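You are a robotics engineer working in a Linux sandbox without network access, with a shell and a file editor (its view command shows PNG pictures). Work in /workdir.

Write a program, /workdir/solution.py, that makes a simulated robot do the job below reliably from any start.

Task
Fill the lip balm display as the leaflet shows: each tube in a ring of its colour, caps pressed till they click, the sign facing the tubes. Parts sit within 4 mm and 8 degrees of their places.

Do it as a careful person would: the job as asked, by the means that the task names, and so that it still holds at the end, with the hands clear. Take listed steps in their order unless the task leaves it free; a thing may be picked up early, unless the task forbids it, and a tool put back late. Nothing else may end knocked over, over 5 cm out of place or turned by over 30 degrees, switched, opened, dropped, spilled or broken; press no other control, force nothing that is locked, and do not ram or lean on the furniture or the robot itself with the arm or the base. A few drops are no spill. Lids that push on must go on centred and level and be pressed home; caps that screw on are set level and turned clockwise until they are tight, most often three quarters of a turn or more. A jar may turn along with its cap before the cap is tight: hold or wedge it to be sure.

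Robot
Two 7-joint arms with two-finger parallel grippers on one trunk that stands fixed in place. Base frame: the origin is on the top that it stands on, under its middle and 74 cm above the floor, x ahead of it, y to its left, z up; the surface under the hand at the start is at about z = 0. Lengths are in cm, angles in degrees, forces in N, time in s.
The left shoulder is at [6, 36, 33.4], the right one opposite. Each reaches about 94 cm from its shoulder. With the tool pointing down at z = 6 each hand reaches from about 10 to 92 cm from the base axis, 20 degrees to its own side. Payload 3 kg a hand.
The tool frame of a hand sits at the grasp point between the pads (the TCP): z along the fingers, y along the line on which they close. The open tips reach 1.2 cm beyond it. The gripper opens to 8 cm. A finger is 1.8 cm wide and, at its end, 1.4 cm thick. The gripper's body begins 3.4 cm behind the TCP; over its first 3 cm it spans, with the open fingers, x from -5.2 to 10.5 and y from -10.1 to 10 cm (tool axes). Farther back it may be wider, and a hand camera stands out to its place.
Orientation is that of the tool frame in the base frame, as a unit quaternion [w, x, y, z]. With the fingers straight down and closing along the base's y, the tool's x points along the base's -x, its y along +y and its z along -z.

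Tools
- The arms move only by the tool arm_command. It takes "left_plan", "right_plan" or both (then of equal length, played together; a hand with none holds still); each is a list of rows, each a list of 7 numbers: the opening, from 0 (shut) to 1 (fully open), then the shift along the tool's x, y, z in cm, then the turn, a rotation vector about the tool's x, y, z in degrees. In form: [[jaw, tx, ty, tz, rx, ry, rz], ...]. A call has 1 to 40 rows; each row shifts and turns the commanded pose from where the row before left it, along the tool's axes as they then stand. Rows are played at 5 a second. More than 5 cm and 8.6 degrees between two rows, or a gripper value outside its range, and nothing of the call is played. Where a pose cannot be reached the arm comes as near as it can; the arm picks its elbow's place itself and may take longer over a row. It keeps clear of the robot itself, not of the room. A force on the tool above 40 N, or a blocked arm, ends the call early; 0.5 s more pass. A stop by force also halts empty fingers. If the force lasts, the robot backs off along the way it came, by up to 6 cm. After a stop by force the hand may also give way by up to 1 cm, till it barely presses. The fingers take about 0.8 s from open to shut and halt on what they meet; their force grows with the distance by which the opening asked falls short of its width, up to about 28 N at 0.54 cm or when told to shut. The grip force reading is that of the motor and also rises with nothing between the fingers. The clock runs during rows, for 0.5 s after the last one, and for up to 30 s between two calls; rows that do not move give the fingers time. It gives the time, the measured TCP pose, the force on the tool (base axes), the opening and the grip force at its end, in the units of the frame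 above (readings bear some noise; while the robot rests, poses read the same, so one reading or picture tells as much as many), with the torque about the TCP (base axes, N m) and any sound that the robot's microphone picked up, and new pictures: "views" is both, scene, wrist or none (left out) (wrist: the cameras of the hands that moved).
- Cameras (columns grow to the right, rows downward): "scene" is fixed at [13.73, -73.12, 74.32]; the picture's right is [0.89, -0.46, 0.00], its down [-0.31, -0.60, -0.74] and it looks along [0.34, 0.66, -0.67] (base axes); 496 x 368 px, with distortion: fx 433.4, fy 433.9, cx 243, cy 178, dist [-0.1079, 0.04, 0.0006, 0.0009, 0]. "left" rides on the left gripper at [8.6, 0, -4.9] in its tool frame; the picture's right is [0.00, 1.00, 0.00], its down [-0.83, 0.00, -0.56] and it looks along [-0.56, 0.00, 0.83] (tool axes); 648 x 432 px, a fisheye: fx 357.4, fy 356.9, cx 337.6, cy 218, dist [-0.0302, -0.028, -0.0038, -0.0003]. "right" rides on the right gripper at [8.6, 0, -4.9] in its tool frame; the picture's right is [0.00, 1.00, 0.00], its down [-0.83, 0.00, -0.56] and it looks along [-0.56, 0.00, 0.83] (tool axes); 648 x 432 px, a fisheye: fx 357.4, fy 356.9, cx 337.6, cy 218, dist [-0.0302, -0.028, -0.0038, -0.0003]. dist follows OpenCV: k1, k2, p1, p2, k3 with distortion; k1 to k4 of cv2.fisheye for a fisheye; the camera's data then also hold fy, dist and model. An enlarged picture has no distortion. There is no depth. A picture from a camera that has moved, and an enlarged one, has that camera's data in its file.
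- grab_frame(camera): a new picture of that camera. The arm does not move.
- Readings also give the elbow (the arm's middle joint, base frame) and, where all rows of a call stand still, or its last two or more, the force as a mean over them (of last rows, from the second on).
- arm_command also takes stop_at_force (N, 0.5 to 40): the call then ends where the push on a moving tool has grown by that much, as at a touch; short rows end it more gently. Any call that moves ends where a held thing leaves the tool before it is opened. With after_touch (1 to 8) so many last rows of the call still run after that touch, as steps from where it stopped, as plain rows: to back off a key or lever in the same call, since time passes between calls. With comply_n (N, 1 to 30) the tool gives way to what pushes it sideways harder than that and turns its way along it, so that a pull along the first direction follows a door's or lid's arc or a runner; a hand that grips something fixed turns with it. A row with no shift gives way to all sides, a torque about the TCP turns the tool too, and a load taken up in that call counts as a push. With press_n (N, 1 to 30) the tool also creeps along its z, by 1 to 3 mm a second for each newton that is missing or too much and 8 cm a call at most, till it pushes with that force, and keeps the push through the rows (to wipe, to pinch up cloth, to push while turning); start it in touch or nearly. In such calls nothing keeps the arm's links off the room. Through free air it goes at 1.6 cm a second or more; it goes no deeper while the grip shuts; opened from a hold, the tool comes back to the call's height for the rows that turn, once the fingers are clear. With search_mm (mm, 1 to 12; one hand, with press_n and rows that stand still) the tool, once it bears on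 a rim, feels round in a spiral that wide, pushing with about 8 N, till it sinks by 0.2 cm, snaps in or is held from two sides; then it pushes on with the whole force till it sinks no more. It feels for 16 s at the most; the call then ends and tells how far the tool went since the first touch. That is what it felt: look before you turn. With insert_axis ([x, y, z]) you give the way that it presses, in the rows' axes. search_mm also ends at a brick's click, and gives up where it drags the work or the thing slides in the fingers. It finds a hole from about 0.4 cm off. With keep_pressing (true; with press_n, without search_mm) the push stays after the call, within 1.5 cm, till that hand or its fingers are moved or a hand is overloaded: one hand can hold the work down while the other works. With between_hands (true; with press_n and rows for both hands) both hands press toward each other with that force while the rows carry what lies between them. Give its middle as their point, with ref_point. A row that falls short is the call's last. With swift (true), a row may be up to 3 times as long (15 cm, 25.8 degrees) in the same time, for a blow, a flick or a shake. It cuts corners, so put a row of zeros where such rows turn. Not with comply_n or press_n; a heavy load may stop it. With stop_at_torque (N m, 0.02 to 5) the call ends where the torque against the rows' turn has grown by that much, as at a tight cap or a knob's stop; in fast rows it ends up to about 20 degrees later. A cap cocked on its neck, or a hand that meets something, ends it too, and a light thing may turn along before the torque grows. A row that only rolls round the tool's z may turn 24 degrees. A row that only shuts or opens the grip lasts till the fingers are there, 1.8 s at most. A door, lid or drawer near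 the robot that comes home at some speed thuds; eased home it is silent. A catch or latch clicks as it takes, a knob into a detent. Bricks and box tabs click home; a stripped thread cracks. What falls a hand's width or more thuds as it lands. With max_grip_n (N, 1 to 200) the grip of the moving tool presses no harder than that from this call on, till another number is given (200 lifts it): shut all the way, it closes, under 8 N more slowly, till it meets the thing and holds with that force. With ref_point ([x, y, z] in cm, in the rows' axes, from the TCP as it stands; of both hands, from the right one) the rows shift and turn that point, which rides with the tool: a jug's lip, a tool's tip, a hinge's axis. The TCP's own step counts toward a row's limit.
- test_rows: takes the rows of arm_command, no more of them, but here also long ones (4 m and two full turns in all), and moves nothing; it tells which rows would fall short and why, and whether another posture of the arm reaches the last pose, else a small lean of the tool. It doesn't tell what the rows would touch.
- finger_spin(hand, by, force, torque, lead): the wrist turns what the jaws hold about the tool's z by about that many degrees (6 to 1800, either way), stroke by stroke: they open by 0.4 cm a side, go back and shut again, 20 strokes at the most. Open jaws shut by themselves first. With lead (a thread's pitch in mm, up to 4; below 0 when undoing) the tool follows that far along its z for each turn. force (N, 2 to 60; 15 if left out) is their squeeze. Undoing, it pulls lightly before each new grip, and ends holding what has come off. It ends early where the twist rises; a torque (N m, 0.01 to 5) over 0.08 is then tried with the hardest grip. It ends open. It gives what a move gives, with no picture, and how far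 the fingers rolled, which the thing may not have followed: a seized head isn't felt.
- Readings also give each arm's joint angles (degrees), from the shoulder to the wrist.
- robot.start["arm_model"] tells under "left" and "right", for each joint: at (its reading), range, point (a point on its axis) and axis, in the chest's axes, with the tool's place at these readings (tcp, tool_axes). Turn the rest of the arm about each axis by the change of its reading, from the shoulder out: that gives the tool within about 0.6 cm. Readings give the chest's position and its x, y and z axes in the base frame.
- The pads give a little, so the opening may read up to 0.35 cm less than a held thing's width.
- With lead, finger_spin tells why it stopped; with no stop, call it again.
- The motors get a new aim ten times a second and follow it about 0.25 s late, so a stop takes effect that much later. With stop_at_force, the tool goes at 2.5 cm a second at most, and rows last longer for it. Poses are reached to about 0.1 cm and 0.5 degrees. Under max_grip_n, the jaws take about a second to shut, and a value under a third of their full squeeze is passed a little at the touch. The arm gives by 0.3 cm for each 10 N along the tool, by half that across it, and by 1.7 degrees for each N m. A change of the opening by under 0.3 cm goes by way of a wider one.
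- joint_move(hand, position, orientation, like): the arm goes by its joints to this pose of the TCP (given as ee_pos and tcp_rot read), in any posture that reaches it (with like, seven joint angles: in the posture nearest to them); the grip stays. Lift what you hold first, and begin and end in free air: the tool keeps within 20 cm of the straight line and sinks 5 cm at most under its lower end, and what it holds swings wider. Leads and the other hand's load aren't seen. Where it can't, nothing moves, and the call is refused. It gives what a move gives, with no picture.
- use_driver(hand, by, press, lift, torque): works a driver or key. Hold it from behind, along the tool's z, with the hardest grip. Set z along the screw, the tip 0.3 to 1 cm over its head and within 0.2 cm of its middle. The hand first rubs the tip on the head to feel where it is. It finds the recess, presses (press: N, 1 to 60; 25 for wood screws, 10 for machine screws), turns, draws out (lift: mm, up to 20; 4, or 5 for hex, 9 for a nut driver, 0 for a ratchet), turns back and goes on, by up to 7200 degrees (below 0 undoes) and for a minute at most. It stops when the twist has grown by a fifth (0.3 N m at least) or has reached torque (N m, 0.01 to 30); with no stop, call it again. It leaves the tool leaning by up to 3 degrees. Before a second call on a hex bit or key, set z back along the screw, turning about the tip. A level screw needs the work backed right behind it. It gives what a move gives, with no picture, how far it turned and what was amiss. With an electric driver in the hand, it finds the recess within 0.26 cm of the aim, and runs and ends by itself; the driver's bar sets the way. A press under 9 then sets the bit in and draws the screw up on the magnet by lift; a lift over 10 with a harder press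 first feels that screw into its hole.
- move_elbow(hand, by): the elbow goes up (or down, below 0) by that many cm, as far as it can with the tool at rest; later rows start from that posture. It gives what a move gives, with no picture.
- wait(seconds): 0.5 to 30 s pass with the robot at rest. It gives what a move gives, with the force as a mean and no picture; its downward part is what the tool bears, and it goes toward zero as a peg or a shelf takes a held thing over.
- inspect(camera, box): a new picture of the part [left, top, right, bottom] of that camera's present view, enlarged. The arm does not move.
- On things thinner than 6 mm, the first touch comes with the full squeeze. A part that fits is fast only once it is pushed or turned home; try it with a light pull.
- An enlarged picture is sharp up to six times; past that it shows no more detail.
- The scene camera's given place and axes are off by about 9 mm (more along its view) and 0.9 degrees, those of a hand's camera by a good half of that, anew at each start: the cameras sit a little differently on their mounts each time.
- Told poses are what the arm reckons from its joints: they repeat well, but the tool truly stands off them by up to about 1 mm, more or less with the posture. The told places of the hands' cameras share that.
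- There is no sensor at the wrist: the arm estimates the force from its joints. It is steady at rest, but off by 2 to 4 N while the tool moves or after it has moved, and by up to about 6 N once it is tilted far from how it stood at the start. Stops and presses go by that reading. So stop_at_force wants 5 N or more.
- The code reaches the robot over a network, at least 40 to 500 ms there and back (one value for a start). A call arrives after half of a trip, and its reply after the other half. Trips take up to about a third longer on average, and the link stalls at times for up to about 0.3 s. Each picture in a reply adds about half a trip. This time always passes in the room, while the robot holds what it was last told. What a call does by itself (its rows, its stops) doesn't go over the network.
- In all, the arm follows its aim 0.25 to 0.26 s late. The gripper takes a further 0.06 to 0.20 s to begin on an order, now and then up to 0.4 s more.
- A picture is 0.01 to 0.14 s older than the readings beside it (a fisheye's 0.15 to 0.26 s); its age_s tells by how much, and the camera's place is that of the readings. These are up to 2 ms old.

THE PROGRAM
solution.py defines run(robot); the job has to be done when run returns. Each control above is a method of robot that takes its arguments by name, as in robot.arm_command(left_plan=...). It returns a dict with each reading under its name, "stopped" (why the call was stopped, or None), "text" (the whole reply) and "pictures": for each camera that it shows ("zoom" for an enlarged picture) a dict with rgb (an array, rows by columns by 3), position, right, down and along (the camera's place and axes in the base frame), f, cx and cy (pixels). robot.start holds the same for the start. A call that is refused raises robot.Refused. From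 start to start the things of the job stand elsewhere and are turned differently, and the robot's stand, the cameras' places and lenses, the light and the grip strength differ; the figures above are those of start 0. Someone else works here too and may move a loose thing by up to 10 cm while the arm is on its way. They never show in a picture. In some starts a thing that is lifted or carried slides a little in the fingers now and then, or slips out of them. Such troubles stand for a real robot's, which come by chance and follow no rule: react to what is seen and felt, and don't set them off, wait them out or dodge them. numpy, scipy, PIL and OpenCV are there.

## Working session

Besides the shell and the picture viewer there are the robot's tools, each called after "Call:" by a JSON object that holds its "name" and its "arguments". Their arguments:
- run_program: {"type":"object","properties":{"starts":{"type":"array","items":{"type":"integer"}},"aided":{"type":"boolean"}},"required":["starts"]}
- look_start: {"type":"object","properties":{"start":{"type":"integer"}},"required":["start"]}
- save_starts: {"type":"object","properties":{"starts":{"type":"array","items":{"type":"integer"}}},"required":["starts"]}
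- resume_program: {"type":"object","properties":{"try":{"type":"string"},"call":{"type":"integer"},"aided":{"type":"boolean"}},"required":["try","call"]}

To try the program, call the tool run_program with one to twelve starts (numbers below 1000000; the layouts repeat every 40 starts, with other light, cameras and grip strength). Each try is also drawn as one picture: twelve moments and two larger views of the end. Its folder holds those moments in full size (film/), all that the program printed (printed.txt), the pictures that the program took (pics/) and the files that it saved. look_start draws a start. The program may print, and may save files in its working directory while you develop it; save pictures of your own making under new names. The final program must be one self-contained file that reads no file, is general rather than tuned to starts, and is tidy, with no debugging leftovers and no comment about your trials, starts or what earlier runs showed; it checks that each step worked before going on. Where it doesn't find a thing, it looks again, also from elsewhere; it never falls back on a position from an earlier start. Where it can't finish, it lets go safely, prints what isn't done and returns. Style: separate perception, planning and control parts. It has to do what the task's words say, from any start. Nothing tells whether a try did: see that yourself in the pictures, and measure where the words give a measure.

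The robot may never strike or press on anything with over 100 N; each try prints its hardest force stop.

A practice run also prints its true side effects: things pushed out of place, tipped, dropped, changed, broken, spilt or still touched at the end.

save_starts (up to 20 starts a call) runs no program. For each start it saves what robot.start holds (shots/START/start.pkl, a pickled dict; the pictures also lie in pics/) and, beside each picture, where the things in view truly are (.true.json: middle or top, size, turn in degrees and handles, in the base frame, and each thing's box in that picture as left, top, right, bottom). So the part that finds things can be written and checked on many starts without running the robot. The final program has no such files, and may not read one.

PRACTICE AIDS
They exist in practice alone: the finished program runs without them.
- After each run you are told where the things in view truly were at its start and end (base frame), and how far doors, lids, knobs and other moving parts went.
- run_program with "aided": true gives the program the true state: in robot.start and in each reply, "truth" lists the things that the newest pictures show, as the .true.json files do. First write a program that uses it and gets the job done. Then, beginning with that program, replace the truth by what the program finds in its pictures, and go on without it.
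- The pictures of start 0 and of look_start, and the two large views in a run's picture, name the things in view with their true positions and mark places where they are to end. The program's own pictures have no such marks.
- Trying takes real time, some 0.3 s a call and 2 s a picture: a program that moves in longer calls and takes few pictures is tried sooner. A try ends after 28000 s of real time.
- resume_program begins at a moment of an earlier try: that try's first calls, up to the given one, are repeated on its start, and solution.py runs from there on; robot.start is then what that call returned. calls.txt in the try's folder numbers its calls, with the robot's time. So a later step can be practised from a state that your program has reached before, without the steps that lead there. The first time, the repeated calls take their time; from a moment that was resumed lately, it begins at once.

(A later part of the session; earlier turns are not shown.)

Call:
{"name": "run_program", "arguments": {"starts": [129,133,144,125,124,121,126,127,128,130], "aided": true}}

```text
start 129: the program ran to its end; ended at 955 s after 517 calls; force stops 0; side effects: none; picture: runs/015_start129/film.png
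truly, at the start (base frame, cm): display block middle [18.6, 3.0, 2.3], turned -119.0 degrees; orange lip balm middle [20.6, -34.5, 3.0], turned 136.0 degrees; purple lip balm middle [37.6, -8.8, 3.0], turned -159.0 degrees; purple lip balm middle [51.1, -2.9, 3.0], turned 39.0 degrees; orange lip balm middle [32.1, -45.3, 3.0], turned -159.0 degrees; green lip balm middle [45.0, -10.7, 3.0], turned 172.0 degrees; orange lip balm middle [51.7, -42.1, 3.0], turned -130.0 degrees; green lip balm middle [32.0, -35.0, 3.5], turned 115.0 degrees; lip balm sign middle [40.3, 27.5, 6.5], turned -90.0 degrees; lip balm cap middle [35.9, 40.3, 1.1], turned 166.0 degrees; lip balm cap middle [55.7, 12.8, 1.1], turned 10.0 degrees; lip balm cap middle [42.1, 4.6, 1.1], turned 49.0 degrees; lip balm cap middle [42.6, 12.8, 1.1], turned 40.0 degrees; lip balm cap middle [45.1, 23.5, 1.1], turned -146.0 degrees; lip balm cap middle [43.8, -6.9, 1.1], turned 64.0 degrees; lip balm cap middle [53.8, 18.7, 1.1], turned 158.0 degrees
truly, at the end (base frame, cm): display block middle [18.6, 3.0, 2.3], turned -119.0 degrees; orange lip balm middle [14.9, 5.1, 4.2], turned 56.0 degrees; purple lip balm middle [20.6, 4.5, 6.0], turned -148.0 degrees; purple lip balm middle [18.3, 0.6, 6.0], turned 70.0 degrees; orange lip balm middle [16.1, -3.4, 6.0], turned -38.0 degrees; green lip balm middle [17.2, 9.1, 4.2], turned -117.0 degrees; orange lip balm middle [22.8, 8.5, 6.0], turned -59.0 degrees; green lip balm middle [12.7, 1.1, 4.2], turned 142.0 degrees; lip balm sign middle [23.5, 0.2, 9.0], turned -119.0 degrees; lip balm cap middle [14.9, 5.1, 6.9], turned -23.0 degrees; lip balm cap middle [20.6, 4.5, 8.7], turned 41.0 degrees; lip balm cap middle [16.1, -3.4, 8.7], turned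 -20.0 degrees; lip balm cap middle [18.3, 0.6, 8.7], turned -10.0 degrees; lip balm cap middle [12.7, 1.1, 6.9], turned 35.0 degrees; lip balm cap middle [17.2, 9.1, 6.9], turned 14.0 degrees; lip balm cap middle [22.8, 8.5, 8.7], turned -132.0 degrees
@517 undone []
@517 t 954.7 pics 124 calls 517

start 133: the program ran to its end; ended at 1676 s after 720 calls; force stops 0; side effects: none; picture: runs/015_start133/film.png
truly, at the start (base frame, cm): display block middle [28.8, -4.4, 2.3], turned -1.0 degrees; orange lip balm middle [22.8, -25.5, 3.5], turned 116.0 degrees; purple lip balm middle [29.6, -32.0, 3.5], turned -164.0 degrees; purple lip balm middle [43.3, -6.1, 3.0], turned -51.0 degrees; green lip balm middle [42.9, -12.0, 3.0], turned 85.0 degrees; orange lip balm middle [23.2, -21.6, 3.5], turned -158.0 degrees; lip balm sign middle [38.5, 35.3, 6.5], turned -86.0 degrees; lip balm cap middle [20.1, 7.6, 1.1], turned 28.0 degrees; lip balm cap middle [34.3, 21.4, 1.1], turned -52.0 degrees; lip balm cap middle [34.2, 42.6, 1.6], turned -172.0 degrees; lip balm cap middle [30.1, 16.6, 1.1], turned 152.0 degrees; lip balm cap middle [34.9, 34.9, 1.6], turned -127.0 degrees; lip balm cap middle [45.4, 17.0, 1.1], turned 127.0 degrees; display leaflet middle [57.3, -6.9, 13.3], turned -89.0 degrees; pink sock middle [56.5, 25.8, 1.6], its own corners (two of the hem, then the upper outer ends) [[63.4, 24.8, 1.0], [52.7, 23.8, 4.9], [60.8, 25.7, 0.2], [60.9, 20.2, 0.9]], the middle of its top edge [56.1, 30.2, 0.1], 40% lying open; yellow parts tray middle [31.5, -24.5, 1.0], turned -90.0 degrees
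truly, at the end (base frame, cm): display block middle [28.8, -4.4, 2.3], turned -1.0 degrees; orange lip balm middle [28.7, -8.6, 4.2], turned 147.0 degrees; purple lip balm middle [31.0, -3.4, 6.0], turned 174.0 degrees; purple lip balm middle [26.5, -3.4, 6.0], turned 179.0 degrees; orange lip balm middle [35.7, -3.5, 6.0], turned 141.0 degrees; green lip balm middle [24.0, -8.5, 4.2], turned 14.0 degrees; orange lip balm middle [21.9, -3.3, 6.0], turned -153.0 degrees; green lip balm middle [33.3, -8.6, 4.2], turned -129.0 degrees; lip balm sign middle [38.5, 35.3, 6.5], turned -86.0 degrees; lip balm cap middle [31.0, -3.4, 8.7], turned -3.0 degrees; lip balm cap middle [26.5, -3.4, 8.7], turned -33.0 degrees; lip balm cap middle [24.0, -8.5, 6.9], turned 177.0 degrees; lip balm cap middle [21.9, -3.3, 8.7], turned 160.0 degrees; lip balm cap middle [16.0, 31.3, 1.1], turned -19.0 degrees; lip balm cap middle [28.7, -8.6, 6.9], turned -28.0 degrees; lip balm cap middle [35.7, -3.5, 8.7], turned -74.0 degrees
@405 no white cap is in sight and in reach
@450 no white cap is in sight and in reach
@494 no white cap is in sight and in reach
@535 no white cap is in sight and in reach
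@579 no white cap is in sight and in reach
@621 no white cap is in sight and in reach
@662 no white cap is in sight and in reach
@710 no white cap is in sight and in reach
@720 line 1701, in go
    stopped = self.play(self.rows(way, step) + self.still(2))
  File "solution.py", line 1688, in play
    self.reading = self.robot.arm_command(**{f"{self.name}_plan": rows[first:first + 40]},
                   ~~~~~~~~~~~~~~~~~~~~~~^^^^^^^^^^^^^^^^^^^^^^^^^^^^^^^^^^^^^^^^^^^^^^^^^
                                          views="none", **options)
                                          ^^^^^^^^^^^^^^^^^^^^^^^^
  File "solution.py", line 2315, in call
    assert _S['k'] < _S.get('limit', 720), 'dev limit'
           ^^^^^^^^^^^^^^^^^^^^^^^^^^^^^^
AssertionError: dev limit

@720 t 1675.1 pics 209 calls 720

start 144: the program ran to its end; ended at 839 s after 522 calls; force stops 0; side effects: none; picture: runs/015_start144/film.png
truly, at the start (base frame, cm): display block middle [34.1, 7.2, 2.3], turned -133.0 degrees; orange lip balm middle [22.4, -26.5, 3.5], turned 27.0 degrees; purple lip balm middle [40.7, -28.8, 3.5], turned 159.0 degrees; purple lip balm middle [46.3, -20.2, 3.0], turned 38.0 degrees; orange lip balm middle [37.0, -36.3, 3.0], turned -168.0 degrees; green lip balm middle [12.5, -14.9, 3.0], turned -62.0 degrees; orange lip balm middle [27.6, -19.7, 3.5], turned -14.0 degrees; green lip balm middle [14.7, -9.1, 3.0], turned -146.0 degrees; lip balm sign middle [37.9, 32.1, 6.5], turned -93.0 degrees; lip balm cap middle [23.7, 28.4, 1.6], turned 52.0 degrees; lip balm cap middle [12.3, 10.1, 1.1], turned 125.0 degrees; lip balm cap middle [33.4, 34.0, 1.6], turned 94.0 degrees; lip balm cap middle [19.9, -7.9, 1.1], turned -11.0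 degrees; lip balm cap middle [26.4, 45.9, 1.1], turned -44.0 degrees; lip balm cap middle [21.4, 37.8, 1.6], turned -160.0 degrees; lip balm cap middle [45.5, 38.6, 1.1], turned 33.0 degrees
truly, at the end (base frame, cm): display block middle [34.1, 7.2, 2.3], turned -133.0 degrees; orange lip balm middle [31.0, 10.1, 4.2], turned -86.0 degrees; purple lip balm middle [33.2, 4.9, 6.0], turned -175.0 degrees; purple lip balm middle [36.4, 8.2, 6.0], turned 104.0 degrees; orange lip balm middle [30.0, 1.5, 6.0], turned -121.0 degrees; green lip balm middle [27.8, 6.7, 4.2], turned 5.0 degrees; orange lip balm middle [39.6, 11.5, 6.0], turned 14.0 degrees; green lip balm middle [34.2, 13.5, 4.2], turned -110.0 degrees; lip balm sign middle [38.1, 3.4, 9.0], turned -133.0 degrees; lip balm cap middle [30.0, 1.5, 8.7], turned 60.0 degrees; lip balm cap middle [33.2, 4.9, 8.7], turned 42.0 degrees; lip balm cap middle [27.8, 6.7, 6.9], turned -169.0 degrees; lip balm cap middle [39.6, 11.5, 8.7], turned -94.0 degrees; lip balm cap middle [34.2, 13.5, 6.9], turned -47.0 degrees; lip balm cap middle [31.0, 10.1, 6.9], turned 138.0 degrees; lip balm cap middle [36.4, 8.2, 8.7], turned 120.0 degrees
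@522 undone []
@522 t 838.5 pics 125 calls 522

start 125: the program ran to its end; ended at 946 s after 570 calls; force stops 0; side effects: none; picture: runs/015_start125/film.png
truly, at the start (base frame, cm): display block middle [41.9, 0.3, 2.3], turned -65.0 degrees; orange lip balm middle [41.1, -27.1, 3.5], turned -111.0 degrees; purple lip balm middle [31.9, -41.7, 3.0], turned 122.0 degrees; purple lip balm middle [28.3, -10.7, 3.0], turned 180.0 degrees; orange lip balm middle [38.2, -37.0, 3.5], turned 107.0 degrees; green lip balm middle [44.3, -16.9, 3.0], turned 77.0 degrees; orange lip balm middle [22.2, -25.2, 3.0], turned -150.0 degrees; green lip balm middle [51.1, -19.3, 3.0], turned 48.0 degrees; lip balm sign middle [43.9, 30.7, 6.5], turned -95.0 degrees; lip balm cap middle [41.8, 37.1, 1.6], turned -71.0 degrees; lip balm cap middle [32.1, 15.2, 1.1], turned 171.0 degrees; lip balm cap middle [22.2, 27.5, 1.1], turned -64.0 degrees; lip balm cap middle [50.0, 23.0, 0.8], turned -86.0 degrees; lip balm cap middle [24.8, 12.6, 1.1], turned -14.0 degrees; lip balm cap middle [52.7, 18.1, 1.1], turned -46.0 degrees; display leaflet middle [64.0, -20.5, 13.3], turned -90.0 degrees
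truly, at the end (base frame, cm): display block middle [41.9, 0.3, 2.3], turned -65.0 degrees; orange lip balm middle [39.9, 7.0, 6.0], turned -86.0 degrees; purple lip balm middle [43.8, -1.3, 6.0], turned 117.0 degrees; purple lip balm middle [41.9, 2.8, 6.0], turned -156.0 degrees; orange lip balm middle [45.7, -5.5, 6.0], turned 152.0 degrees; green lip balm middle [40.0, -5.7, 4.2], turned 34.0 degrees; orange lip balm middle [38.1, -1.5, 4.2], turned 165.0 degrees; green lip balm middle [36.2, 2.7, 4.2], turned -127.0 degrees; lip balm sign middle [47.0, 2.5, 9.0], turned -65.0 degrees; lip balm cap middle [40.0, -5.7, 6.9], turned 14.0 degrees; lip balm cap middle [41.9, 2.8, 8.7], turned 156.0 degrees; lip balm cap middle [36.2, 2.7, 6.9], turned -158.0 degrees; lip balm cap middle [38.1, -1.5, 6.9], turned 70.0 degrees; lip balm cap middle [43.8, -1.3, 8.7], turned -39.0 degrees; lip balm cap middle [39.9, 7.0, 8.7], turned 30.0 degrees; lip balm cap middle [45.7, -5.5, 8.7], turned 47.0 degrees
@477 the cap's top was in doubt
@570 undone []
@570 t 946.4 pics 139 calls 570

start 124: the program ran to its end; ended at 995 s after 531 calls; force stops 0; side effects: none; picture: runs/015_start124/film.png
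truly, at the start (base frame, cm): display block middle [41.8, 16.8, 2.3], turned 177.0 degrees; orange lip balm middle [20.3, -1.1, 3.0], turned -13.0 degrees; purple lip balm middle [19.2, 5.3, 3.0], turned 22.0 degrees; purple lip balm middle [28.1, -4.3, 3.0], turned -14.0 degrees; orange lip balm middle [28.7, 3.1, 3.0], turned 4.0 degrees; green lip balm middle [50.0, 1.0, 3.0], turned 69.0 degrees; orange lip balm middle [38.0, -3.2, 3.0], turned -52.0 degrees; green lip balm middle [38.6, -23.9, 3.5], turned -127.0 degrees; lip balm sign middle [43.5, 38.5, 6.5], turned -90.0 degrees; lip balm cap middle [27.2, 18.4, 1.1], turned 130.0 degrees; lip balm cap middle [24.5, 42.1, 1.1], turned -110.0 degrees; lip balm cap middle [18.6, 32.7, 0.8], turned 145.0 degrees; lip balm cap middle [52.0, 31.7, 1.1], turned -85.0 degrees; lip balm cap middle [44.6, 26.8, 1.1], turned -107.0 degrees; lip balm cap middle [38.7, 37.6, 1.6], turned 104.0 degrees; lip balm cap middle [32.6, 3.2, 1.1], turned 169.0 degrees
truly, at the end (base frame, cm): display block middle [41.8, 16.8, 2.3], turned 177.0 degrees; orange lip balm middle [42.0, 21.0, 4.2], turned -57.0 degrees; purple lip balm middle [39.4, 15.9, 6.0], turned 10.0 degrees; purple lip balm middle [44.0, 15.7, 6.0], turned 53.0 degrees; orange lip balm middle [34.8, 16.1, 6.0], turned 1.0 degrees; green lip balm middle [46.6, 20.8, 4.2], turned 127.0 degrees; orange lip balm middle [48.6, 15.5, 6.0], turned -26.0 degrees; green lip balm middle [37.4, 21.3, 4.2], turned -109.0 degrees; lip balm sign middle [41.5, 11.2, 9.0], turned 177.0 degrees; lip balm cap middle [39.4, 15.9, 8.7], turned -103.0 degrees; lip balm cap middle [46.6, 20.8, 6.9], turned -33.0 degrees; lip balm cap middle [42.0, 21.0, 6.9], turned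 -171.0 degrees; lip balm cap middle [44.0, 15.7, 8.7], turned 22.0 degrees; lip balm cap middle [37.4, 21.3, 6.9], turned -49.0 degrees; lip balm cap middle [34.8, 16.1, 8.7], turned -130.0 degrees; lip balm cap middle [48.6, 15.5, 8.7], turned 165.0 degrees
@374 the left arm fell short
@531 undone []
@531 t 994.9 pics 128 calls 531

start 121: the program ran to its end; ended at 767 s after 467 calls; force stops 0; side effects: none; picture: runs/015_start121/film.png
truly, at the start (base frame, cm): display block middle [26.1, -8.8, 2.3], turned -18.0 degrees; orange lip balm middle [49.6, -37.3, 3.0], turned -61.0 degrees; purple lip balm middle [41.0, -3.9, 3.0], turned 24.0 degrees; purple lip balm middle [32.9, -36.0, 3.5], turned -47.0 degrees; orange lip balm middle [50.2, -27.9, 3.0], turned 83.0 degrees; green lip balm middle [36.6, -24.2, 3.0], turned -114.0 degrees; orange lip balm middle [27.6, -21.7, 3.0], turned -15.0 degrees; green lip balm middle [24.2, -41.3, 3.5], turned -49.0 degrees; lip balm sign middle [43.5, 18.5, 6.5], turned -90.0 degrees; lip balm cap middle [41.1, 30.5, 1.1], turned -75.0 degrees; lip balm cap middle [51.9, 6.2, 1.1], turned 84.0 degrees; lip balm cap middle [37.1, 24.4, 1.6], turned -41.0 degrees; lip balm cap middle [45.7, 1.8, 1.1], turned 25.0 degrees; lip balm cap middle [30.6, 22.7, 1.6], turned -64.0 degrees; lip balm cap middle [41.7, 6.5, 1.1], turned 97.0 degrees; lip balm cap middle [39.1, 10.7, 1.6], turned -108.0 degrees
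truly, at the end (base frame, cm): display block middle [26.1, -8.8, 2.3], turned -18.0 degrees; orange lip balm middle [33.0, -9.9, 6.0], turned 32.0 degrees; purple lip balm middle [24.1, -7.2, 6.0], turned -24.0 degrees; purple lip balm middle [28.6, -8.6, 6.0], turned -79.0 degrees; orange lip balm middle [19.8, -5.8, 6.0], turned 176.0 degrees; green lip balm middle [20.4, -11.5, 4.2], turned -111.0 degrees; orange lip balm middle [24.8, -12.9, 4.2], turned -33.0 degrees; green lip balm middle [29.2, -14.2, 4.2], turned -166.0 degrees; lip balm sign middle [27.7, -3.5, 9.0], turned -18.0 degrees; lip balm cap middle [20.4, -11.5, 6.9], turned -93.0 degrees; lip balm cap middle [19.8, -5.8, 8.7], turned 27.0 degrees; lip balm cap middle [33.0, -9.9, 8.7], turned -105.0 degrees; lip balm cap middle [24.1, -7.2, 8.7], turned -13.0 degrees; lip balm cap middle [24.8, -12.9, 6.9], turned 60.0 degrees; lip balm cap middle [28.6, -8.6, 8.7], turned 29.0 degrees; lip balm cap middle [29.2, -14.2, 6.9], turned -66.0 degrees
@397 the fingers met something beside the white cap
@467 undone []
@467 t 766.9 pics 114 calls 467

start 126: the program ran to its end; ended at 836 s after 499 calls; force stops 0; side effects: none; picture: runs/015_start126/film.png
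truly, at the start (base frame, cm): display block middle [37.3, -5.8, 2.3], turned 90.0 degrees; orange lip balm middle [42.3, -19.8, 3.0], turned 73.0 degrees; purple lip balm middle [47.8, -21.5, 3.0], turned 92.0 degrees; purple lip balm middle [25.0, -13.6, 3.0], turned -146.0 degrees; orange lip balm middle [34.9, -34.0, 3.5], turned 3.0 degrees; green lip balm middle [36.1, -39.5, 3.5], turned -60.0 degrees; orange lip balm middle [51.3, -0.2, 3.0], turned -38.0 degrees; green lip balm middle [48.4, -4.3, 3.0], turned -53.0 degrees; lip balm sign middle [43.5, 23.5, 6.5], turned -90.0 degrees; lip balm cap middle [30.6, 20.0, 1.6], turned -167.0 degrees; lip balm cap middle [25.0, -2.5, 1.1], turned -146.0 degrees; lip balm cap middle [28.6, 8.7, 1.1], turned 170.0 degrees; lip balm cap middle [18.8, -10.6, 1.1], turned 70.0 degrees; lip balm cap middle [21.4, 29.5, 1.1], turned 134.0 degrees; lip balm cap middle [19.4, 2.1, 1.1], turned 156.0 degrees; lip balm cap middle [26.7, 22.8, 1.6], turned -95.0 degrees
truly, at the end (base frame, cm): display block middle [37.3, -5.8, 2.3], turned 91.0 degrees; orange lip balm middle [36.2, 1.1, 6.0], turned 83.0 degrees; purple lip balm middle [36.4, -8.2, 6.0], turned 130.0 degrees; purple lip balm middle [36.3, -3.6, 6.0], turned -136.0 degrees; orange lip balm middle [41.5, -5.8, 4.2], turned -27.0 degrees; green lip balm middle [41.5, -1.1, 4.2], turned -49.0 degrees; orange lip balm middle [36.4, -12.7, 6.0], turned -58.0 degrees; green lip balm middle [41.6, -10.3, 4.2], turned -3.0 degrees; lip balm sign middle [31.8, -6.0, 9.0], turned 91.0 degrees; lip balm cap middle [41.6, -10.3, 6.9], turned 83.0 degrees; lip balm cap middle [36.4, -8.2, 8.7], turned 124.0 degrees; lip balm cap middle [36.4, -12.7, 8.7],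 turned 141.0 degrees; lip balm cap middle [36.3, -3.6, 8.7], turned 91.0 degrees; lip balm cap middle [41.5, -1.1, 6.9], turned -164.0 degrees; lip balm cap middle [36.2, 1.1, 8.7], turned 116.0 degrees; lip balm cap middle [41.5, -5.8, 6.9], turned -95.0 degrees
@410 the cap's top was in doubt
@424 the white cap is no longer as it was seen
@499 undone []
@499 t 835.5 pics 121 calls 499

start 127: the program ran to its end; ended at 1361 s after 720 calls; force stops 0; side effects: none; picture: runs/015_start127/film.png
truly, at the start (base frame, cm): display block middle [34.8, -16.8, 2.3], turned 175.0 degrees; orange lip balm middle [38.1, -51.5, 3.0], turned 11.0 degrees; purple lip balm middle [48.4, -24.2, 3.0], turned 80.0 degrees; purple lip balm middle [49.8, -47.6, 3.0], turned -66.0 degrees; orange lip balm middle [21.2, -34.7, 3.0], turned -38.0 degrees; green lip balm middle [32.5, -47.3, 3.5], turned 73.0 degrees; orange lip balm middle [38.2, -0.3, 3.0], turned 25.0 degrees; green lip balm middle [21.7, -39.1, 3.0], turned -5.0 degrees; lip balm sign middle [43.5, 18.5, 6.5], turned -90.0 degrees; lip balm cap middle [47.1, 0.5, 1.1], turned -150.0 degrees; lip balm cap middle [27.1, 19.5, 1.6], turned -113.0 degrees; lip balm cap middle [23.2, 13.9, 1.1], turned 156.0 degrees; lip balm cap middle [33.2, 11.4, 1.6], turned 46.0 degrees; lip balm cap middle [22.0, 29.6, 1.1], turned -106.0 degrees; lip balm cap middle [37.6, 4.3, 1.1], turned 162.0 degrees; lip balm cap middle [31.5, 30.8, 1.1], turned -103.0 degrees
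truly, at the end (base frame, cm): display block middle [34.8, -16.8, 2.3], turned 175.0 degrees; orange lip balm middle [27.8, -17.2, 6.0], turned 16.0 degrees; purple lip balm middle [37.0, -18.0, 6.0], turned -55.0 degrees; purple lip balm middle [32.4, -17.6, 6.0], turned -52.0 degrees; orange lip balm middle [35.2, -12.6, 4.2], turned -63.0 degrees; green lip balm middle [39.8, -13.0, 4.2], turned 169.0 degrees; orange lip balm middle [41.6, -18.4, 6.0], turned 11.0 degrees; green lip balm middle [30.5, -12.3, 4.2], turned -9.0 degrees; lip balm sign middle [34.4, -22.0, 9.0], turned 175.0 degrees; lip balm cap middle [41.6, -18.4, 8.7], turned -154.0 degrees; lip balm cap middle [35.2, -12.6, 6.9], turned -178.0 degrees; lip balm cap middle [32.4, -17.6, 8.7], turned 21.0 degrees; lip balm cap middle [27.8, -17.2, 8.7], turned 11.0 degrees; lip balm cap middle [30.5, -12.3, 6.9], turned -21.0 degrees; lip balm cap middle [37.0, -18.0, 8.7], turned 118.0 degrees; lip balm cap middle [39.8, -13.0, 6.9], turned -117.0 degrees
@367 no green tube is in sight and in reach
@592 no sign is in sight and in reach
@638 the sign is no longer where it was
@676 no sign is in sight and in reach
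@715 no sign is in sight and in reach
@720 line 1701, in go
    stopped = self.play(self.rows(way, step) + self.still(2))
  File "solution.py", line 1688, in play
    self.reading = self.robot.arm_command(**{f"{self.name}_plan": rows[first:first + 40]},
                   ~~~~~~~~~~~~~~~~~~~~~~^^^^^^^^^^^^^^^^^^^^^^^^^^^^^^^^^^^^^^^^^^^^^^^^^
                                          views="none", **options)
                                          ^^^^^^^^^^^^^^^^^^^^^^^^
  File "solution.py", line 2315, in call
    assert _S['k'] < _S.get('limit', 720), 'dev limit'
           ^^^^^^^^^^^^^^^^^^^^^^^^^^^^^^
AssertionError: dev limit

@720 t 1361.0 pics 203 calls 720

start 128: the program ran to its end; ended at 845 s after 530 calls; force stops 0; side effects: none; picture: runs/015_start128/film.png
truly, at the start (base frame, cm): display block middle [29.3, -16.7, 2.3], turned 4.0 degrees; orange lip balm middle [29.9, -46.0, 3.5], turned -173.0 degrees; purple lip balm middle [50.3, -8.2, 3.0], turned -7.0 degrees; purple lip balm middle [43.9, -26.1, 3.0], turned -16.0 degrees; orange lip balm middle [52.0, -34.9, 3.0], turned 76.0 degrees; green lip balm middle [21.0, -35.7, 3.0], turned -38.0 degrees; orange lip balm middle [20.3, -6.5, 3.0], turned -104.0 degrees; green lip balm middle [41.0, -48.5, 3.5], turned 20.0 degrees; lip balm sign middle [43.5, 18.5, 6.5], turned -90.0 degrees; lip balm cap middle [23.6, 19.0, 1.1], turned -145.0 degrees; lip balm cap middle [13.7, 10.3, 1.1], turned 69.0 degrees; lip balm cap middle [32.8, 31.4, 1.1], turned 113.0 degrees; lip balm cap middle [27.0, 5.8, 1.1], turned 57.0 degrees; lip balm cap middle [30.6, -3.2, 1.1], turned 166.0 degrees; lip balm cap middle [39.5, 11.6, 1.6], turned -12.0 degrees; display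 leaflet middle [64.4, -30.3, 13.3], turned -90.0 degrees
truly, at the end (base frame, cm): display block middle [29.3, -16.7, 2.3], turned 5.0 degrees; orange lip balm middle [29.6, -20.9, 4.2], turned 111.0 degrees; purple lip balm middle [26.8, -15.9, 6.0], turned -82.0 degrees; purple lip balm middle [31.5, -15.5, 6.0], turned -52.0 degrees; orange lip balm middle [36.0, -15.2, 6.0], turned 110.0 degrees; green lip balm middle [34.1, -20.5, 4.2], turned -53.0 degrees; orange lip balm middle [22.3, -16.3, 6.0], turned -110.0 degrees; green lip balm middle [25.0, -21.3, 4.2], turned 75.0 degrees; lip balm sign middle [28.8, -11.1, 9.0], turned 5.0 degrees; lip balm cap middle [31.5, -15.5, 8.7], turned 89.0 degrees; lip balm cap middle [25.0, -21.3, 6.9], turned 173.0 degrees; lip balm cap middle [36.0, -15.2, 8.7], turned 67.0 degrees; lip balm cap middle [26.8, -15.9, 8.7], turned 21.0 degrees; lip balm cap middle [34.1, -20.5, 6.9], turned -23.0 degrees; lip balm cap middle [22.3, -16.3, 8.7], turned 150.0 degrees; lip balm cap middle [29.6, -20.9, 6.9], turned 52.0 degrees
@530 undone []
@530 t 845.4 pics 127 calls 530

start 130: the program ran to its end; ended at 1440 s after 720 calls; force stops 0; side effects: none; picture: runs/015_start130/film.png
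truly, at the start (base frame, cm): display block middle [29.2, 11.0, 2.3], turned 5.0 degrees; orange lip balm middle [23.6, -5.4, 3.0], turned -102.0 degrees; purple lip balm middle [30.9, -32.3, 3.0], turned 97.0 degrees; purple lip balm middle [44.4, 9.2, 3.0], turned 158.0 degrees; orange lip balm middle [39.6, -5.3, 3.0], turned -146.0 degrees; green lip balm middle [26.2, -22.4, 3.5], turned -62.0 degrees; orange lip balm middle [39.6, -24.5, 3.5], turned 0.0 degrees; green lip balm middle [21.9, -25.5, 3.5], turned 75.0 degrees; lip balm sign middle [38.5, 38.5, 6.5], turned -90.0 degrees; lip balm cap middle [18.3, 24.6, 1.1], turned 83.0 degrees; lip balm cap middle [38.1, 21.6, 1.1], turned 5.0 degrees; lip balm cap middle [18.0, 36.2, 1.1], turned 80.0 degrees; lip balm cap middle [37.3, 25.1, 1.1], turned -92.0 degrees; lip balm cap middle [46.4, 28.3, 1.1], turned -51.0 degrees; lip balm cap middle [22.4, 54.8, 1.1], turned -41.0 degrees; lip balm cap middle [30.3, 45.0, 1.6], turned 146.0 degrees
truly, at the end (base frame, cm): display block middle [29.2, 11.0, 2.3], turned 5.0 degrees; orange lip balm middle [35.9, 12.7, 6.0], turned -57.0 degrees; purple lip balm middle [31.3, 12.3, 6.0], turned 156.0 degrees; purple lip balm middle [26.8, 11.8, 6.0], turned -156.0 degrees; orange lip balm middle [22.2, 11.4, 6.0], turned -120.0 degrees; green lip balm middle [25.0, 6.4, 4.2], turned -26.0 degrees; orange lip balm middle [29.5, 6.9, 4.2], turned 55.0 degrees; green lip balm middle [34.2, 7.3, 4.2], turned 100.0 degrees; lip balm sign middle [38.5, 38.5, 6.5], turned -90.0 degrees; lip balm cap middle [29.5, 6.9, 6.9], turned 177.0 degrees; lip balm cap middle [31.3, 12.3, 8.7], turned -97.0 degrees; lip balm cap middle [18.0, 36.2, 1.1], turned 80.0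 degrees; lip balm cap middle [26.8, 11.8, 8.7], turned -67.0 degrees; lip balm cap middle [22.2, 11.4, 8.7], turned -85.0 degrees; lip balm cap middle [35.9, 12.7, 8.7], turned -166.0 degrees; lip balm cap middle [25.0, 6.4, 6.9], turned -39.0 degrees
@421 no white cap is in sight and in reach
@465 no white cap is in sight and in reach
@503 no white cap is in sight and in reach
@546 no white cap is in sight and in reach
@584 no white cap is in sight and in reach
@625 no white cap is in sight and in reach
@663 no white cap is in sight and in reach
@708 no white cap is in sight and in reach
@720 line 1701, in go
    stopped = self.play(self.rows(way, step) + self.still(2))
  File "solution.py", line 1688, in play
    self.reading = self.robot.arm_command(**{f"{self.name}_plan": rows[first:first + 40]},
                   ~~~~~~~~~~~~~~~~~~~~~~^^^^^^^^^^^^^^^^^^^^^^^^^^^^^^^^^^^^^^^^^^^^^^^^^
                                          views="none", **options)
                                          ^^^^^^^^^^^^^^^^^^^^^^^^
  File "solution.py", line 2315, in call
    assert _S['k'] < _S.get('limit', 720), 'dev limit'
           ^^^^^^^^^^^^^^^^^^^^^^^^^^^^^^
AssertionError: dev limit

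@720 t 1439.8 pics 215 calls 720
```

```bash
cd /workdir/dev; ls; wc -l src/*; ls /workdir/runs | tail -30
```

```text
a.txt
b.txt
ba.py
base.py
build.py
cal_c.npy
cal_cz.npy
cam.py
e1.py
e2.py
e3.py
e4.py
e5.py
e6.py
e7.py
ed.py
lay0.png
lay1.png
lg
m0.png
m1.png
meas.py
meas2.py
plan0.pkl
plan20.pkl
plan9.pkl
plot.py
rec.py
rp.py
sheet.py
sol.py
src
stat.py
t.py
t1.py
t2.py
t3.py
t4.py
t5.py
t6.py
t89.py
tcal.py
tdiag.py
thol.py
tload.py
tlook.py
tplan.py
truth.py
tseat.py
tstock.py
tsurvey.py
v.png
v2.png
x1.py
    16 src/0_head.py
   403 src/1_geometry.py
   635 src/2_perception.py
   551 src/3_planning.py
   694 src/4_control.py
  2299 total
011_start64
011_start65
011_start66
012_start40
013_start40
013_start41
013_start43
013_start46
014_start104
014_start105
014_start110
014_start117
014_start80
014_start82
014_start83
014_start84
014_start85
014_start89
014_start93
014_start96
015_start121
015_start124
015_start125
015_start126
015_start127
015_start128
015_start129
015_start130
015_start133
015_start144
```

```bash
cd /workdir/dev; cat src/0_head.py src/1_geometry.py
```

```text
"""Fill the lip balm display: back row, its caps, front row, its caps, sign.

The file has four parts: geometry (shapes and the things of the job),
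perception (what the hand cameras show), planning (where a hand can go) and
control (moving, gripping, fitting, and the order of the job).
Lengths are in cm, angles in degrees, forces in N, all in the base frame.
"""
from contextlib import suppress
from dataclasses import dataclass, field, replace
from functools import cached_property, lru_cache
from itertools import cycle, product

import cv2
import numpy as np
from scipy import ndimage
from scipy.spatial.transform import Rotation


# =============================================================================
# Geometry
# =============================================================================

HANDS = ("left", "right")
UP = np.array([0.0, 0.0, 1.0])
FINGERS_DOWN = np.diag([-1.0, 1.0, -1.0])
PAD_MIDDLE, FINGER_REACH = 0.3, 1.2

LENGTH = {"tube": 6.0, "cap": 2.1}
RADIUS = {"tube": 0.8, "cap": 0.82}
BODY_LENGTH, NECK_RADIUS, BALM_RADIUS, CROWN_RADIUS = 4.6, 0.64, 0.515, 0.74
CAPPED_LENGTH, CLICK_TRAVEL = 6.75, 0.45

BLOCK_HALF_LENGTH, BLOCK_HALF_WIDTH, BLOCK_STEP = 10.5, 6.8, -1.6
BACK_HEIGHT, FRONT_HEIGHT = 4.6, 2.8
RINGS = np.array([(u, 1.0, BACK_HEIGHT) for u in (-6.9, -2.3, 2.3, 6.9)]
                 + [(u, -4.2, FRONT_HEIGHT) for u in (-4.6, 0.0, 4.6)])
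ROWS = (range(0, 4), range(4, 7))
RING_RADIUS, HOLE_DEPTH = 1.275, 1.6
SLOT = np.array([0.0, 5.6, BACK_HEIGHT])

SIGN_HALF = np.array([6.9, 0.2, 6.0])
FLOWER_HEIGHT, FLOWER_RADIUS = -1.1, 1.3
ENTRY = {"tube": HOLE_DEPTH, "cap": LENGTH["tube"] + LENGTH["cap"] - CAPPED_LENGTH, "sign": HOLE_DEPTH}
TRAY_FLOOR, TRAY_RIM = 0.5, 1.1
LEAFLET_LEAN, LEAFLET_LENGTH = 26.8, 30.0
FAR_LIMIT = 69.0


def norms(vectors):
    return np.sqrt(np.einsum("...i,...i", vectors, vectors))


def unit(vectors):
    return vectors / (norms(vectors)[..., None] + 1e-12)


def wrap(angle, middle=0.0):
    return (angle - middle + 180.0) % 360.0 - 180.0 + middle


def ramp(value, low, high):
    return np.clip((value - low) / (high - low), 0.0, 1.0)


def turned(vector):
    return Rotation.from_rotvec(vector, degrees=True).as_matrix()


def about_y(angle):
    c, s = np.cos(np.radians(angle)), np.sin(np.radians(angle))
    return np.array([[c, 0.0, s], [0.0, 1.0, 0.0], [-s, 0.0, c]])


def about_z(angle):
    c, s = np.cos(np.radians(angle)), np.sin(np.radians(angle))
    return np.array([[c, -s, 0.0], [s, c, 0.0], [0.0, 0.0, 1.0]])


def direction(azimuth, tilt=90.0):
    """Unit vector that leans from the vertical by tilt toward azimuth."""
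    a, t = np.broadcast_arrays(np.radians(azimuth), np.radians(tilt))
    return np.stack([np.sin(t) * np.cos(a), np.sin(t) * np.sin(a), np.cos(t)], -1)


def heading(v):
    return float(np.degrees(np.arctan2(v[1], v[0])))


def angle_between(a, b):
    return float(np.degrees(np.arccos(np.clip(unit(a) @ unit(b), -1.0, 1.0))))


def lattice(*axes):
    return np.stack(np.meshgrid(*axes, indexing="ij"), -1).reshape(-1, len(axes))


def spread(low, high, step):
    return np.linspace(low, high, int(np.ceil((high - low) / step - 1e-9)) + 1)


@dataclass(frozen=True, eq=False)
class Pose:
    """Tool pose that closes level. Pitch lifts the camera's side of the hand."""
    at: np.ndarray
    yaw: float
    pitch: float = 0.0

    @cached_property
    def axes(self):
        return about_z(self.yaw) @ about_y(self.pitch) @ FINGERS_DOWN

    def shifted(self, by):
        return Pose(self.at + by, self.yaw, self.pitch)

    def at_height(self, z):
        return self.shifted((z - self.at[2]) * UP)


@dataclass(eq=False)
class Box:
    centre: np.ndarray
    axes: np.ndarray
    half: np.ndarray

    @property
    def span(self):
        return float(np.linalg.norm(self.half))

    def distance(self, points):
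        q = np.abs((points - self.centre) @ self.axes) - self.half
        deepest = np.maximum(np.maximum(q[..., 0], q[..., 1]), q[..., 2])
        return norms(np.maximum(q, 0.0)) + np.minimum(deepest, 0.0)

    def skin(self, step):
        grid = lattice(*(spread(-h, h, step) for h in self.half))
        outer = (np.abs(grid) > np.asarray(self.half) - 1e-6).any(1)
        return self.centre + grid[outer] @ self.axes.T


@dataclass(eq=False)
class Rod:
    centre: np.ndarray
    axis: np.ndarray
    radius: float
    half: float

    @property
    def span(self):
        return float(np.hypot(self.radius, self.half))

    def distance(self, points):
        offset = points - self.centre
        along = offset @ self.axis
        radial = np.sqrt(np.maximum(norms(offset) ** 2 - along ** 2, 0.0)) - self.radius
        axial = np.abs(along) - self.half
        return (np.hypot(np.maximum(radial, 0.0), np.maximum(axial, 0.0))
                + np.minimum(np.maximum(radial, axial), 0.0))

    def skin(self, step):
        across = np.linalg.svd(self.axis[None])[2][1:]
        count = max(12, int(6.3 * self.radius / step))
        rim = direction(np.arange(count) * 360.0 / count)[:, :2] @ across * self.radius
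        along = spread(-self.half, self.half, step)[:, None, None] * self.axis
        return (self.centre + rim + along).reshape(-1, 3)


@dataclass(eq=False)
class Yielding:
    """A light thing that may be brushed by so much."""
    shape: object
    leeway: float

    def __getattr__(self, name):
        return getattr(self.shape, name)

    def distance(self, points):
        return self.shape.distance(points) + self.leeway


@dataclass(eq=False)
class Part:
    """A tube or a cap; its axis runs toward the balm or the closed end."""
    kind: str
    colour: str
    centre: np.ndarray
    axis: np.ndarray
    score: float = 0.0
    ends_known: bool = False

    @property
    def shape(self):
        return Rod(self.centre, self.axis, RADIUS[self.kind], LENGTH[self.kind] / 2)

    @property
    def foot(self):
        return self.centre - self.axis * LENGTH[self.kind] / 2

    @property
    def top(self):
        return self.centre + self.axis * LENGTH[self.kind] / 2

    @property
    def upright(self):
        return self.axis[2] > 0.98

    @property
    def name(self):
        return f"{self.colour} {self.kind}"

    def moved(self, axes, shift):
        return replace(self, centre=axes @ self.centre + shift, axis=axes @ self.axis)


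@dataclass(eq=False)
class Sign:
    """The sign's axes: x along its width, y out of its back, z toward its top."""
    centre: np.ndarray
    axes: np.ndarray
    kind = name = "sign"

    @property
    def shape(self):
        return Box(self.centre, self.axes, SIGN_HALF)

    @property
    def axis(self):
        return self.axes[:, 2]

    @property
    def foot(self):
        return self.centre - self.axis * SIGN_HALF[2]

    @property
    def yaw(self):
        return heading(self.axes[:, 0])

    def holder(self):
        return Box(self.foot + 1.0 * UP, about_z(self.yaw), np.array([4.1, 0.85, 1.55]))

    def moved(self, axes, shift):
        return Sign(axes @ self.centre + shift, axes @ self.axes)


@dataclass(eq=False)
class Block:
    """The display's axes: x along its rows, y toward its slot."""
    origin: np.ndarray
    yaw: float

    def place(self, local):
        return self.origin + np.asarray(local) @ about_z(self.yaw).T

    def shapes(self):
        tiers = ((BLOCK_STEP, BLOCK_HALF_WIDTH, BACK_HEIGHT),
                 (-BLOCK_HALF_WIDTH, BLOCK_STEP, FRONT_HEIGHT))
        return [Box(self.place([0.0, (near + far) / 2, top / 2]), about_z(self.yaw),
                    np.array([BLOCK_HALF_LENGTH, (far - near) / 2, top / 2]))
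                for near, far, top in tiers]

    def seat(self, ring, kind, colour):
        """The tube, or its cap, as it sits in a ring when the job is done."""
        height = LENGTH["tube"] / 2 if kind == "tube" else CAPPED_LENGTH - LENGTH["cap"] / 2
        return Part(kind, colour, self.place(RINGS[ring]) + (height - HOLE_DEPTH) * UP, UP)

    def sign_seat(self):
        return Sign(self.place(SLOT) + (SIGN_HALF[2] - HOLE_DEPTH) * UP, about_z(self.yaw))


def finger_shapes(at, axes, gap):
    """Rough boxes round both fingers, for telling what they hide."""
    boxes = (((0.0, 0.7, 0.3), (0.9, 0.7, 0.9)), ((0.0, 1.35, -2.0), (1.1, 1.35, 1.4)))
    return [Box(at + axes @ [x, side * (gap / 2 + y), z], axes, np.array(half))
            for side in (-1, 1) for (x, y, z), half in boxes]


def beyond_work():
    """The space behind the work area, where a wall may stand."""
    return Box(np.array([FAR_LIMIT + 50.0, 0.0, 0.0]), np.eye(3), np.array([50.0, 500.0, 500.0]))


class Grid:
    """A raster over the work area."""
    STEP = 0.25
    LOW, HIGH = np.array([8.0, -64.0]), np.array([68.0, 64.0])
    SHAPE = tuple(((HIGH - LOW) / STEP).astype(int) + 1)

    @classmethod
    def point(cls, cell):
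        return cls.LOW + np.asarray(cell) * cls.STEP

    @classmethod
    def cell(cls, points):
        index = np.rint((points[..., :2] - cls.LOW) / cls.STEP).astype(int)
        return tuple(np.moveaxis(np.clip(index, 0, np.array(cls.SHAPE) - 1), -1, 0))

    @classmethod
    def plane(cls, z):
        xy = cls.point(np.moveaxis(np.indices(cls.SHAPE), 0, -1))
        return np.dstack([xy, np.full(cls.SHAPE, z)])

    @classmethod
    def disc(cls, radius):
        reach = int(radius / cls.STEP)
        return (np.hypot(*np.mgrid[-reach:reach + 1, -reach:reach + 1]) * cls.STEP
                <= radius).astype(np.uint8)


class Clutter:
    """Low things that are no part of the job, as footprints at a few heights."""
    LEVELS = (0.9, 1.7, 2.6, 3.6, 4.6)
    centre, span = np.zeros(3), np.inf

    def __init__(self, footprints):
        self.gaps = [(ndimage.distance_transform_edt(~taken) - 0.5) * Grid.STEP if taken.any()
                     else np.full(Grid.SHAPE, 99.0) for taken in footprints]

    def distance(self, points):
        cell = Grid.cell(points)
        return np.min([np.hypot(np.maximum(gap[cell], 0.0), np.maximum(points[..., 2] - z, 0.0))
                       for z, gap in zip(self.LEVELS, self.gaps)], axis=0)


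@dataclass
class Scene:
    """What is known of the table."""
    robot: list
    block: Block = None
    colours: list = None
    tubes: set = field(default_factory=set)
    caps: set = field(default_factory=set)
    unpressed: set = field(default_factory=set)
    sign_fitted: bool = False
    loose: list = field(default_factory=list)
    sign: Sign = None
    holder: Box = None
    leaflet: Box = None
    trays: list = field(default_factory=list)
    clutter: Clutter = None

    def seat(self, kind, ring=None):
        if kind == "sign":
            return self.block.sign_seat()
        return self.block.seat(ring, kind, self.colours[ring] if kind == "tube" else "white")

    def like(self, seat):
        """The loose things that would fit a seat."""
        return [thing for thing in [*self.loose, self.sign] if thing and thing.name == seat.name]

    def is_done(self, kind, ring):
        if kind == "sign":
            return self.sign_fitted
        return ring in (self.tubes if kind == "tube" else self.caps - self.unpressed)

    def note_fitted(self, kind, ring, clicked):
        if kind == "sign":
            self.sign, self.sign_fitted = self.seat(kind), True
        else:
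            (self.tubes if kind == "tube" else self.caps).add(ring)
        if kind == "cap" and not clicked:
            self.unpressed.add(ring)

    def note_seen(self, ring, filled, cap_height):
        capped = cap_height is not None
        for rings, there in ((self.tubes, filled), (self.caps, capped),
                             (self.unpressed, capped and cap_height > 0.6 * CLICK_TRAVEL)):
            (rings.add if there else rings.discard)(ring)

    def floor(self, points):
        height = np.zeros(np.shape(points)[:-1])
        for tray in self.trays:
            inside = np.abs((points - tray.centre) @ tray.axes)[..., :2] < tray.half[:2]
            height[inside.all(-1)] = TRAY_FLOOR
        return height

    def likeliest(self, parts):
        """Of parts that may be there, as many as the job still needs and those beyond doubt."""
        needed = ["white"] * (len(RINGS) - len(self.caps))
        needed += [colour for ring, colour in enumerate(self.colours) if ring not in self.tubes]
        kept = []
        for part in sorted(parts, key=lambda part: -part.score - 0.15 * part.upright):
            if part.score > 0.5 or part.colour in needed and part.score > (0.25 if part.upright else 0.35):
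                kept.append(part)
                if part.colour in needed:
                    needed.remove(part.colour)
        return kept

    def rims(self):
        rims = []
        for tray, k, side in product(self.trays, (0, 1), (-1, 1)):
            half = np.array([*tray.half[:2], TRAY_RIM / 2])
            half[k] = 0.25
            centre = tray.centre + side * (tray.half[k] - 0.25) * tray.axes[:, k]
            rims.append(Box(np.array([*centre[:2], TRAY_RIM / 2]), tray.axes, half))
        return rims

    def fitted(self, but=None):
        shapes = []
        for ring in self.tubes - {but}:
            foot = self.block.seat(ring, "tube", "").foot
            stack = (((CAPPED_LENGTH, RADIUS["cap"]),) if ring in self.caps
                     else ((BODY_LENGTH, RADIUS["tube"]), (LENGTH["tube"], NECK_RADIUS)))
            shapes += [Rod(foot + top / 2 * UP, UP, radius, top / 2) for top, radius in stack]
        return shapes

    def large(self, but=None):
        sign = self.sign.shape if self.sign and self.sign is not but else None
        block = self.block.shapes() if self.block else []
        return self.robot + block + [s for s in (sign, self.holder, self.leaflet) if s]

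    def small(self, but=None):
        return self.rims() + [part.shape for part in self.loose if part is not but]

    def solids(self, but=None, ring=None):
        return self.large(but) + self.fitted(ring) + self.small(but)

    def obstacles(self, but=None, ring=None, leeway=0.0):
        slight = self.small(but) + ([self.clutter] if self.clutter else [])
        return (self.large(but) + self.fitted(ring) + [beyond_work()]
                + [Yielding(shape, leeway) for shape in slight])
```

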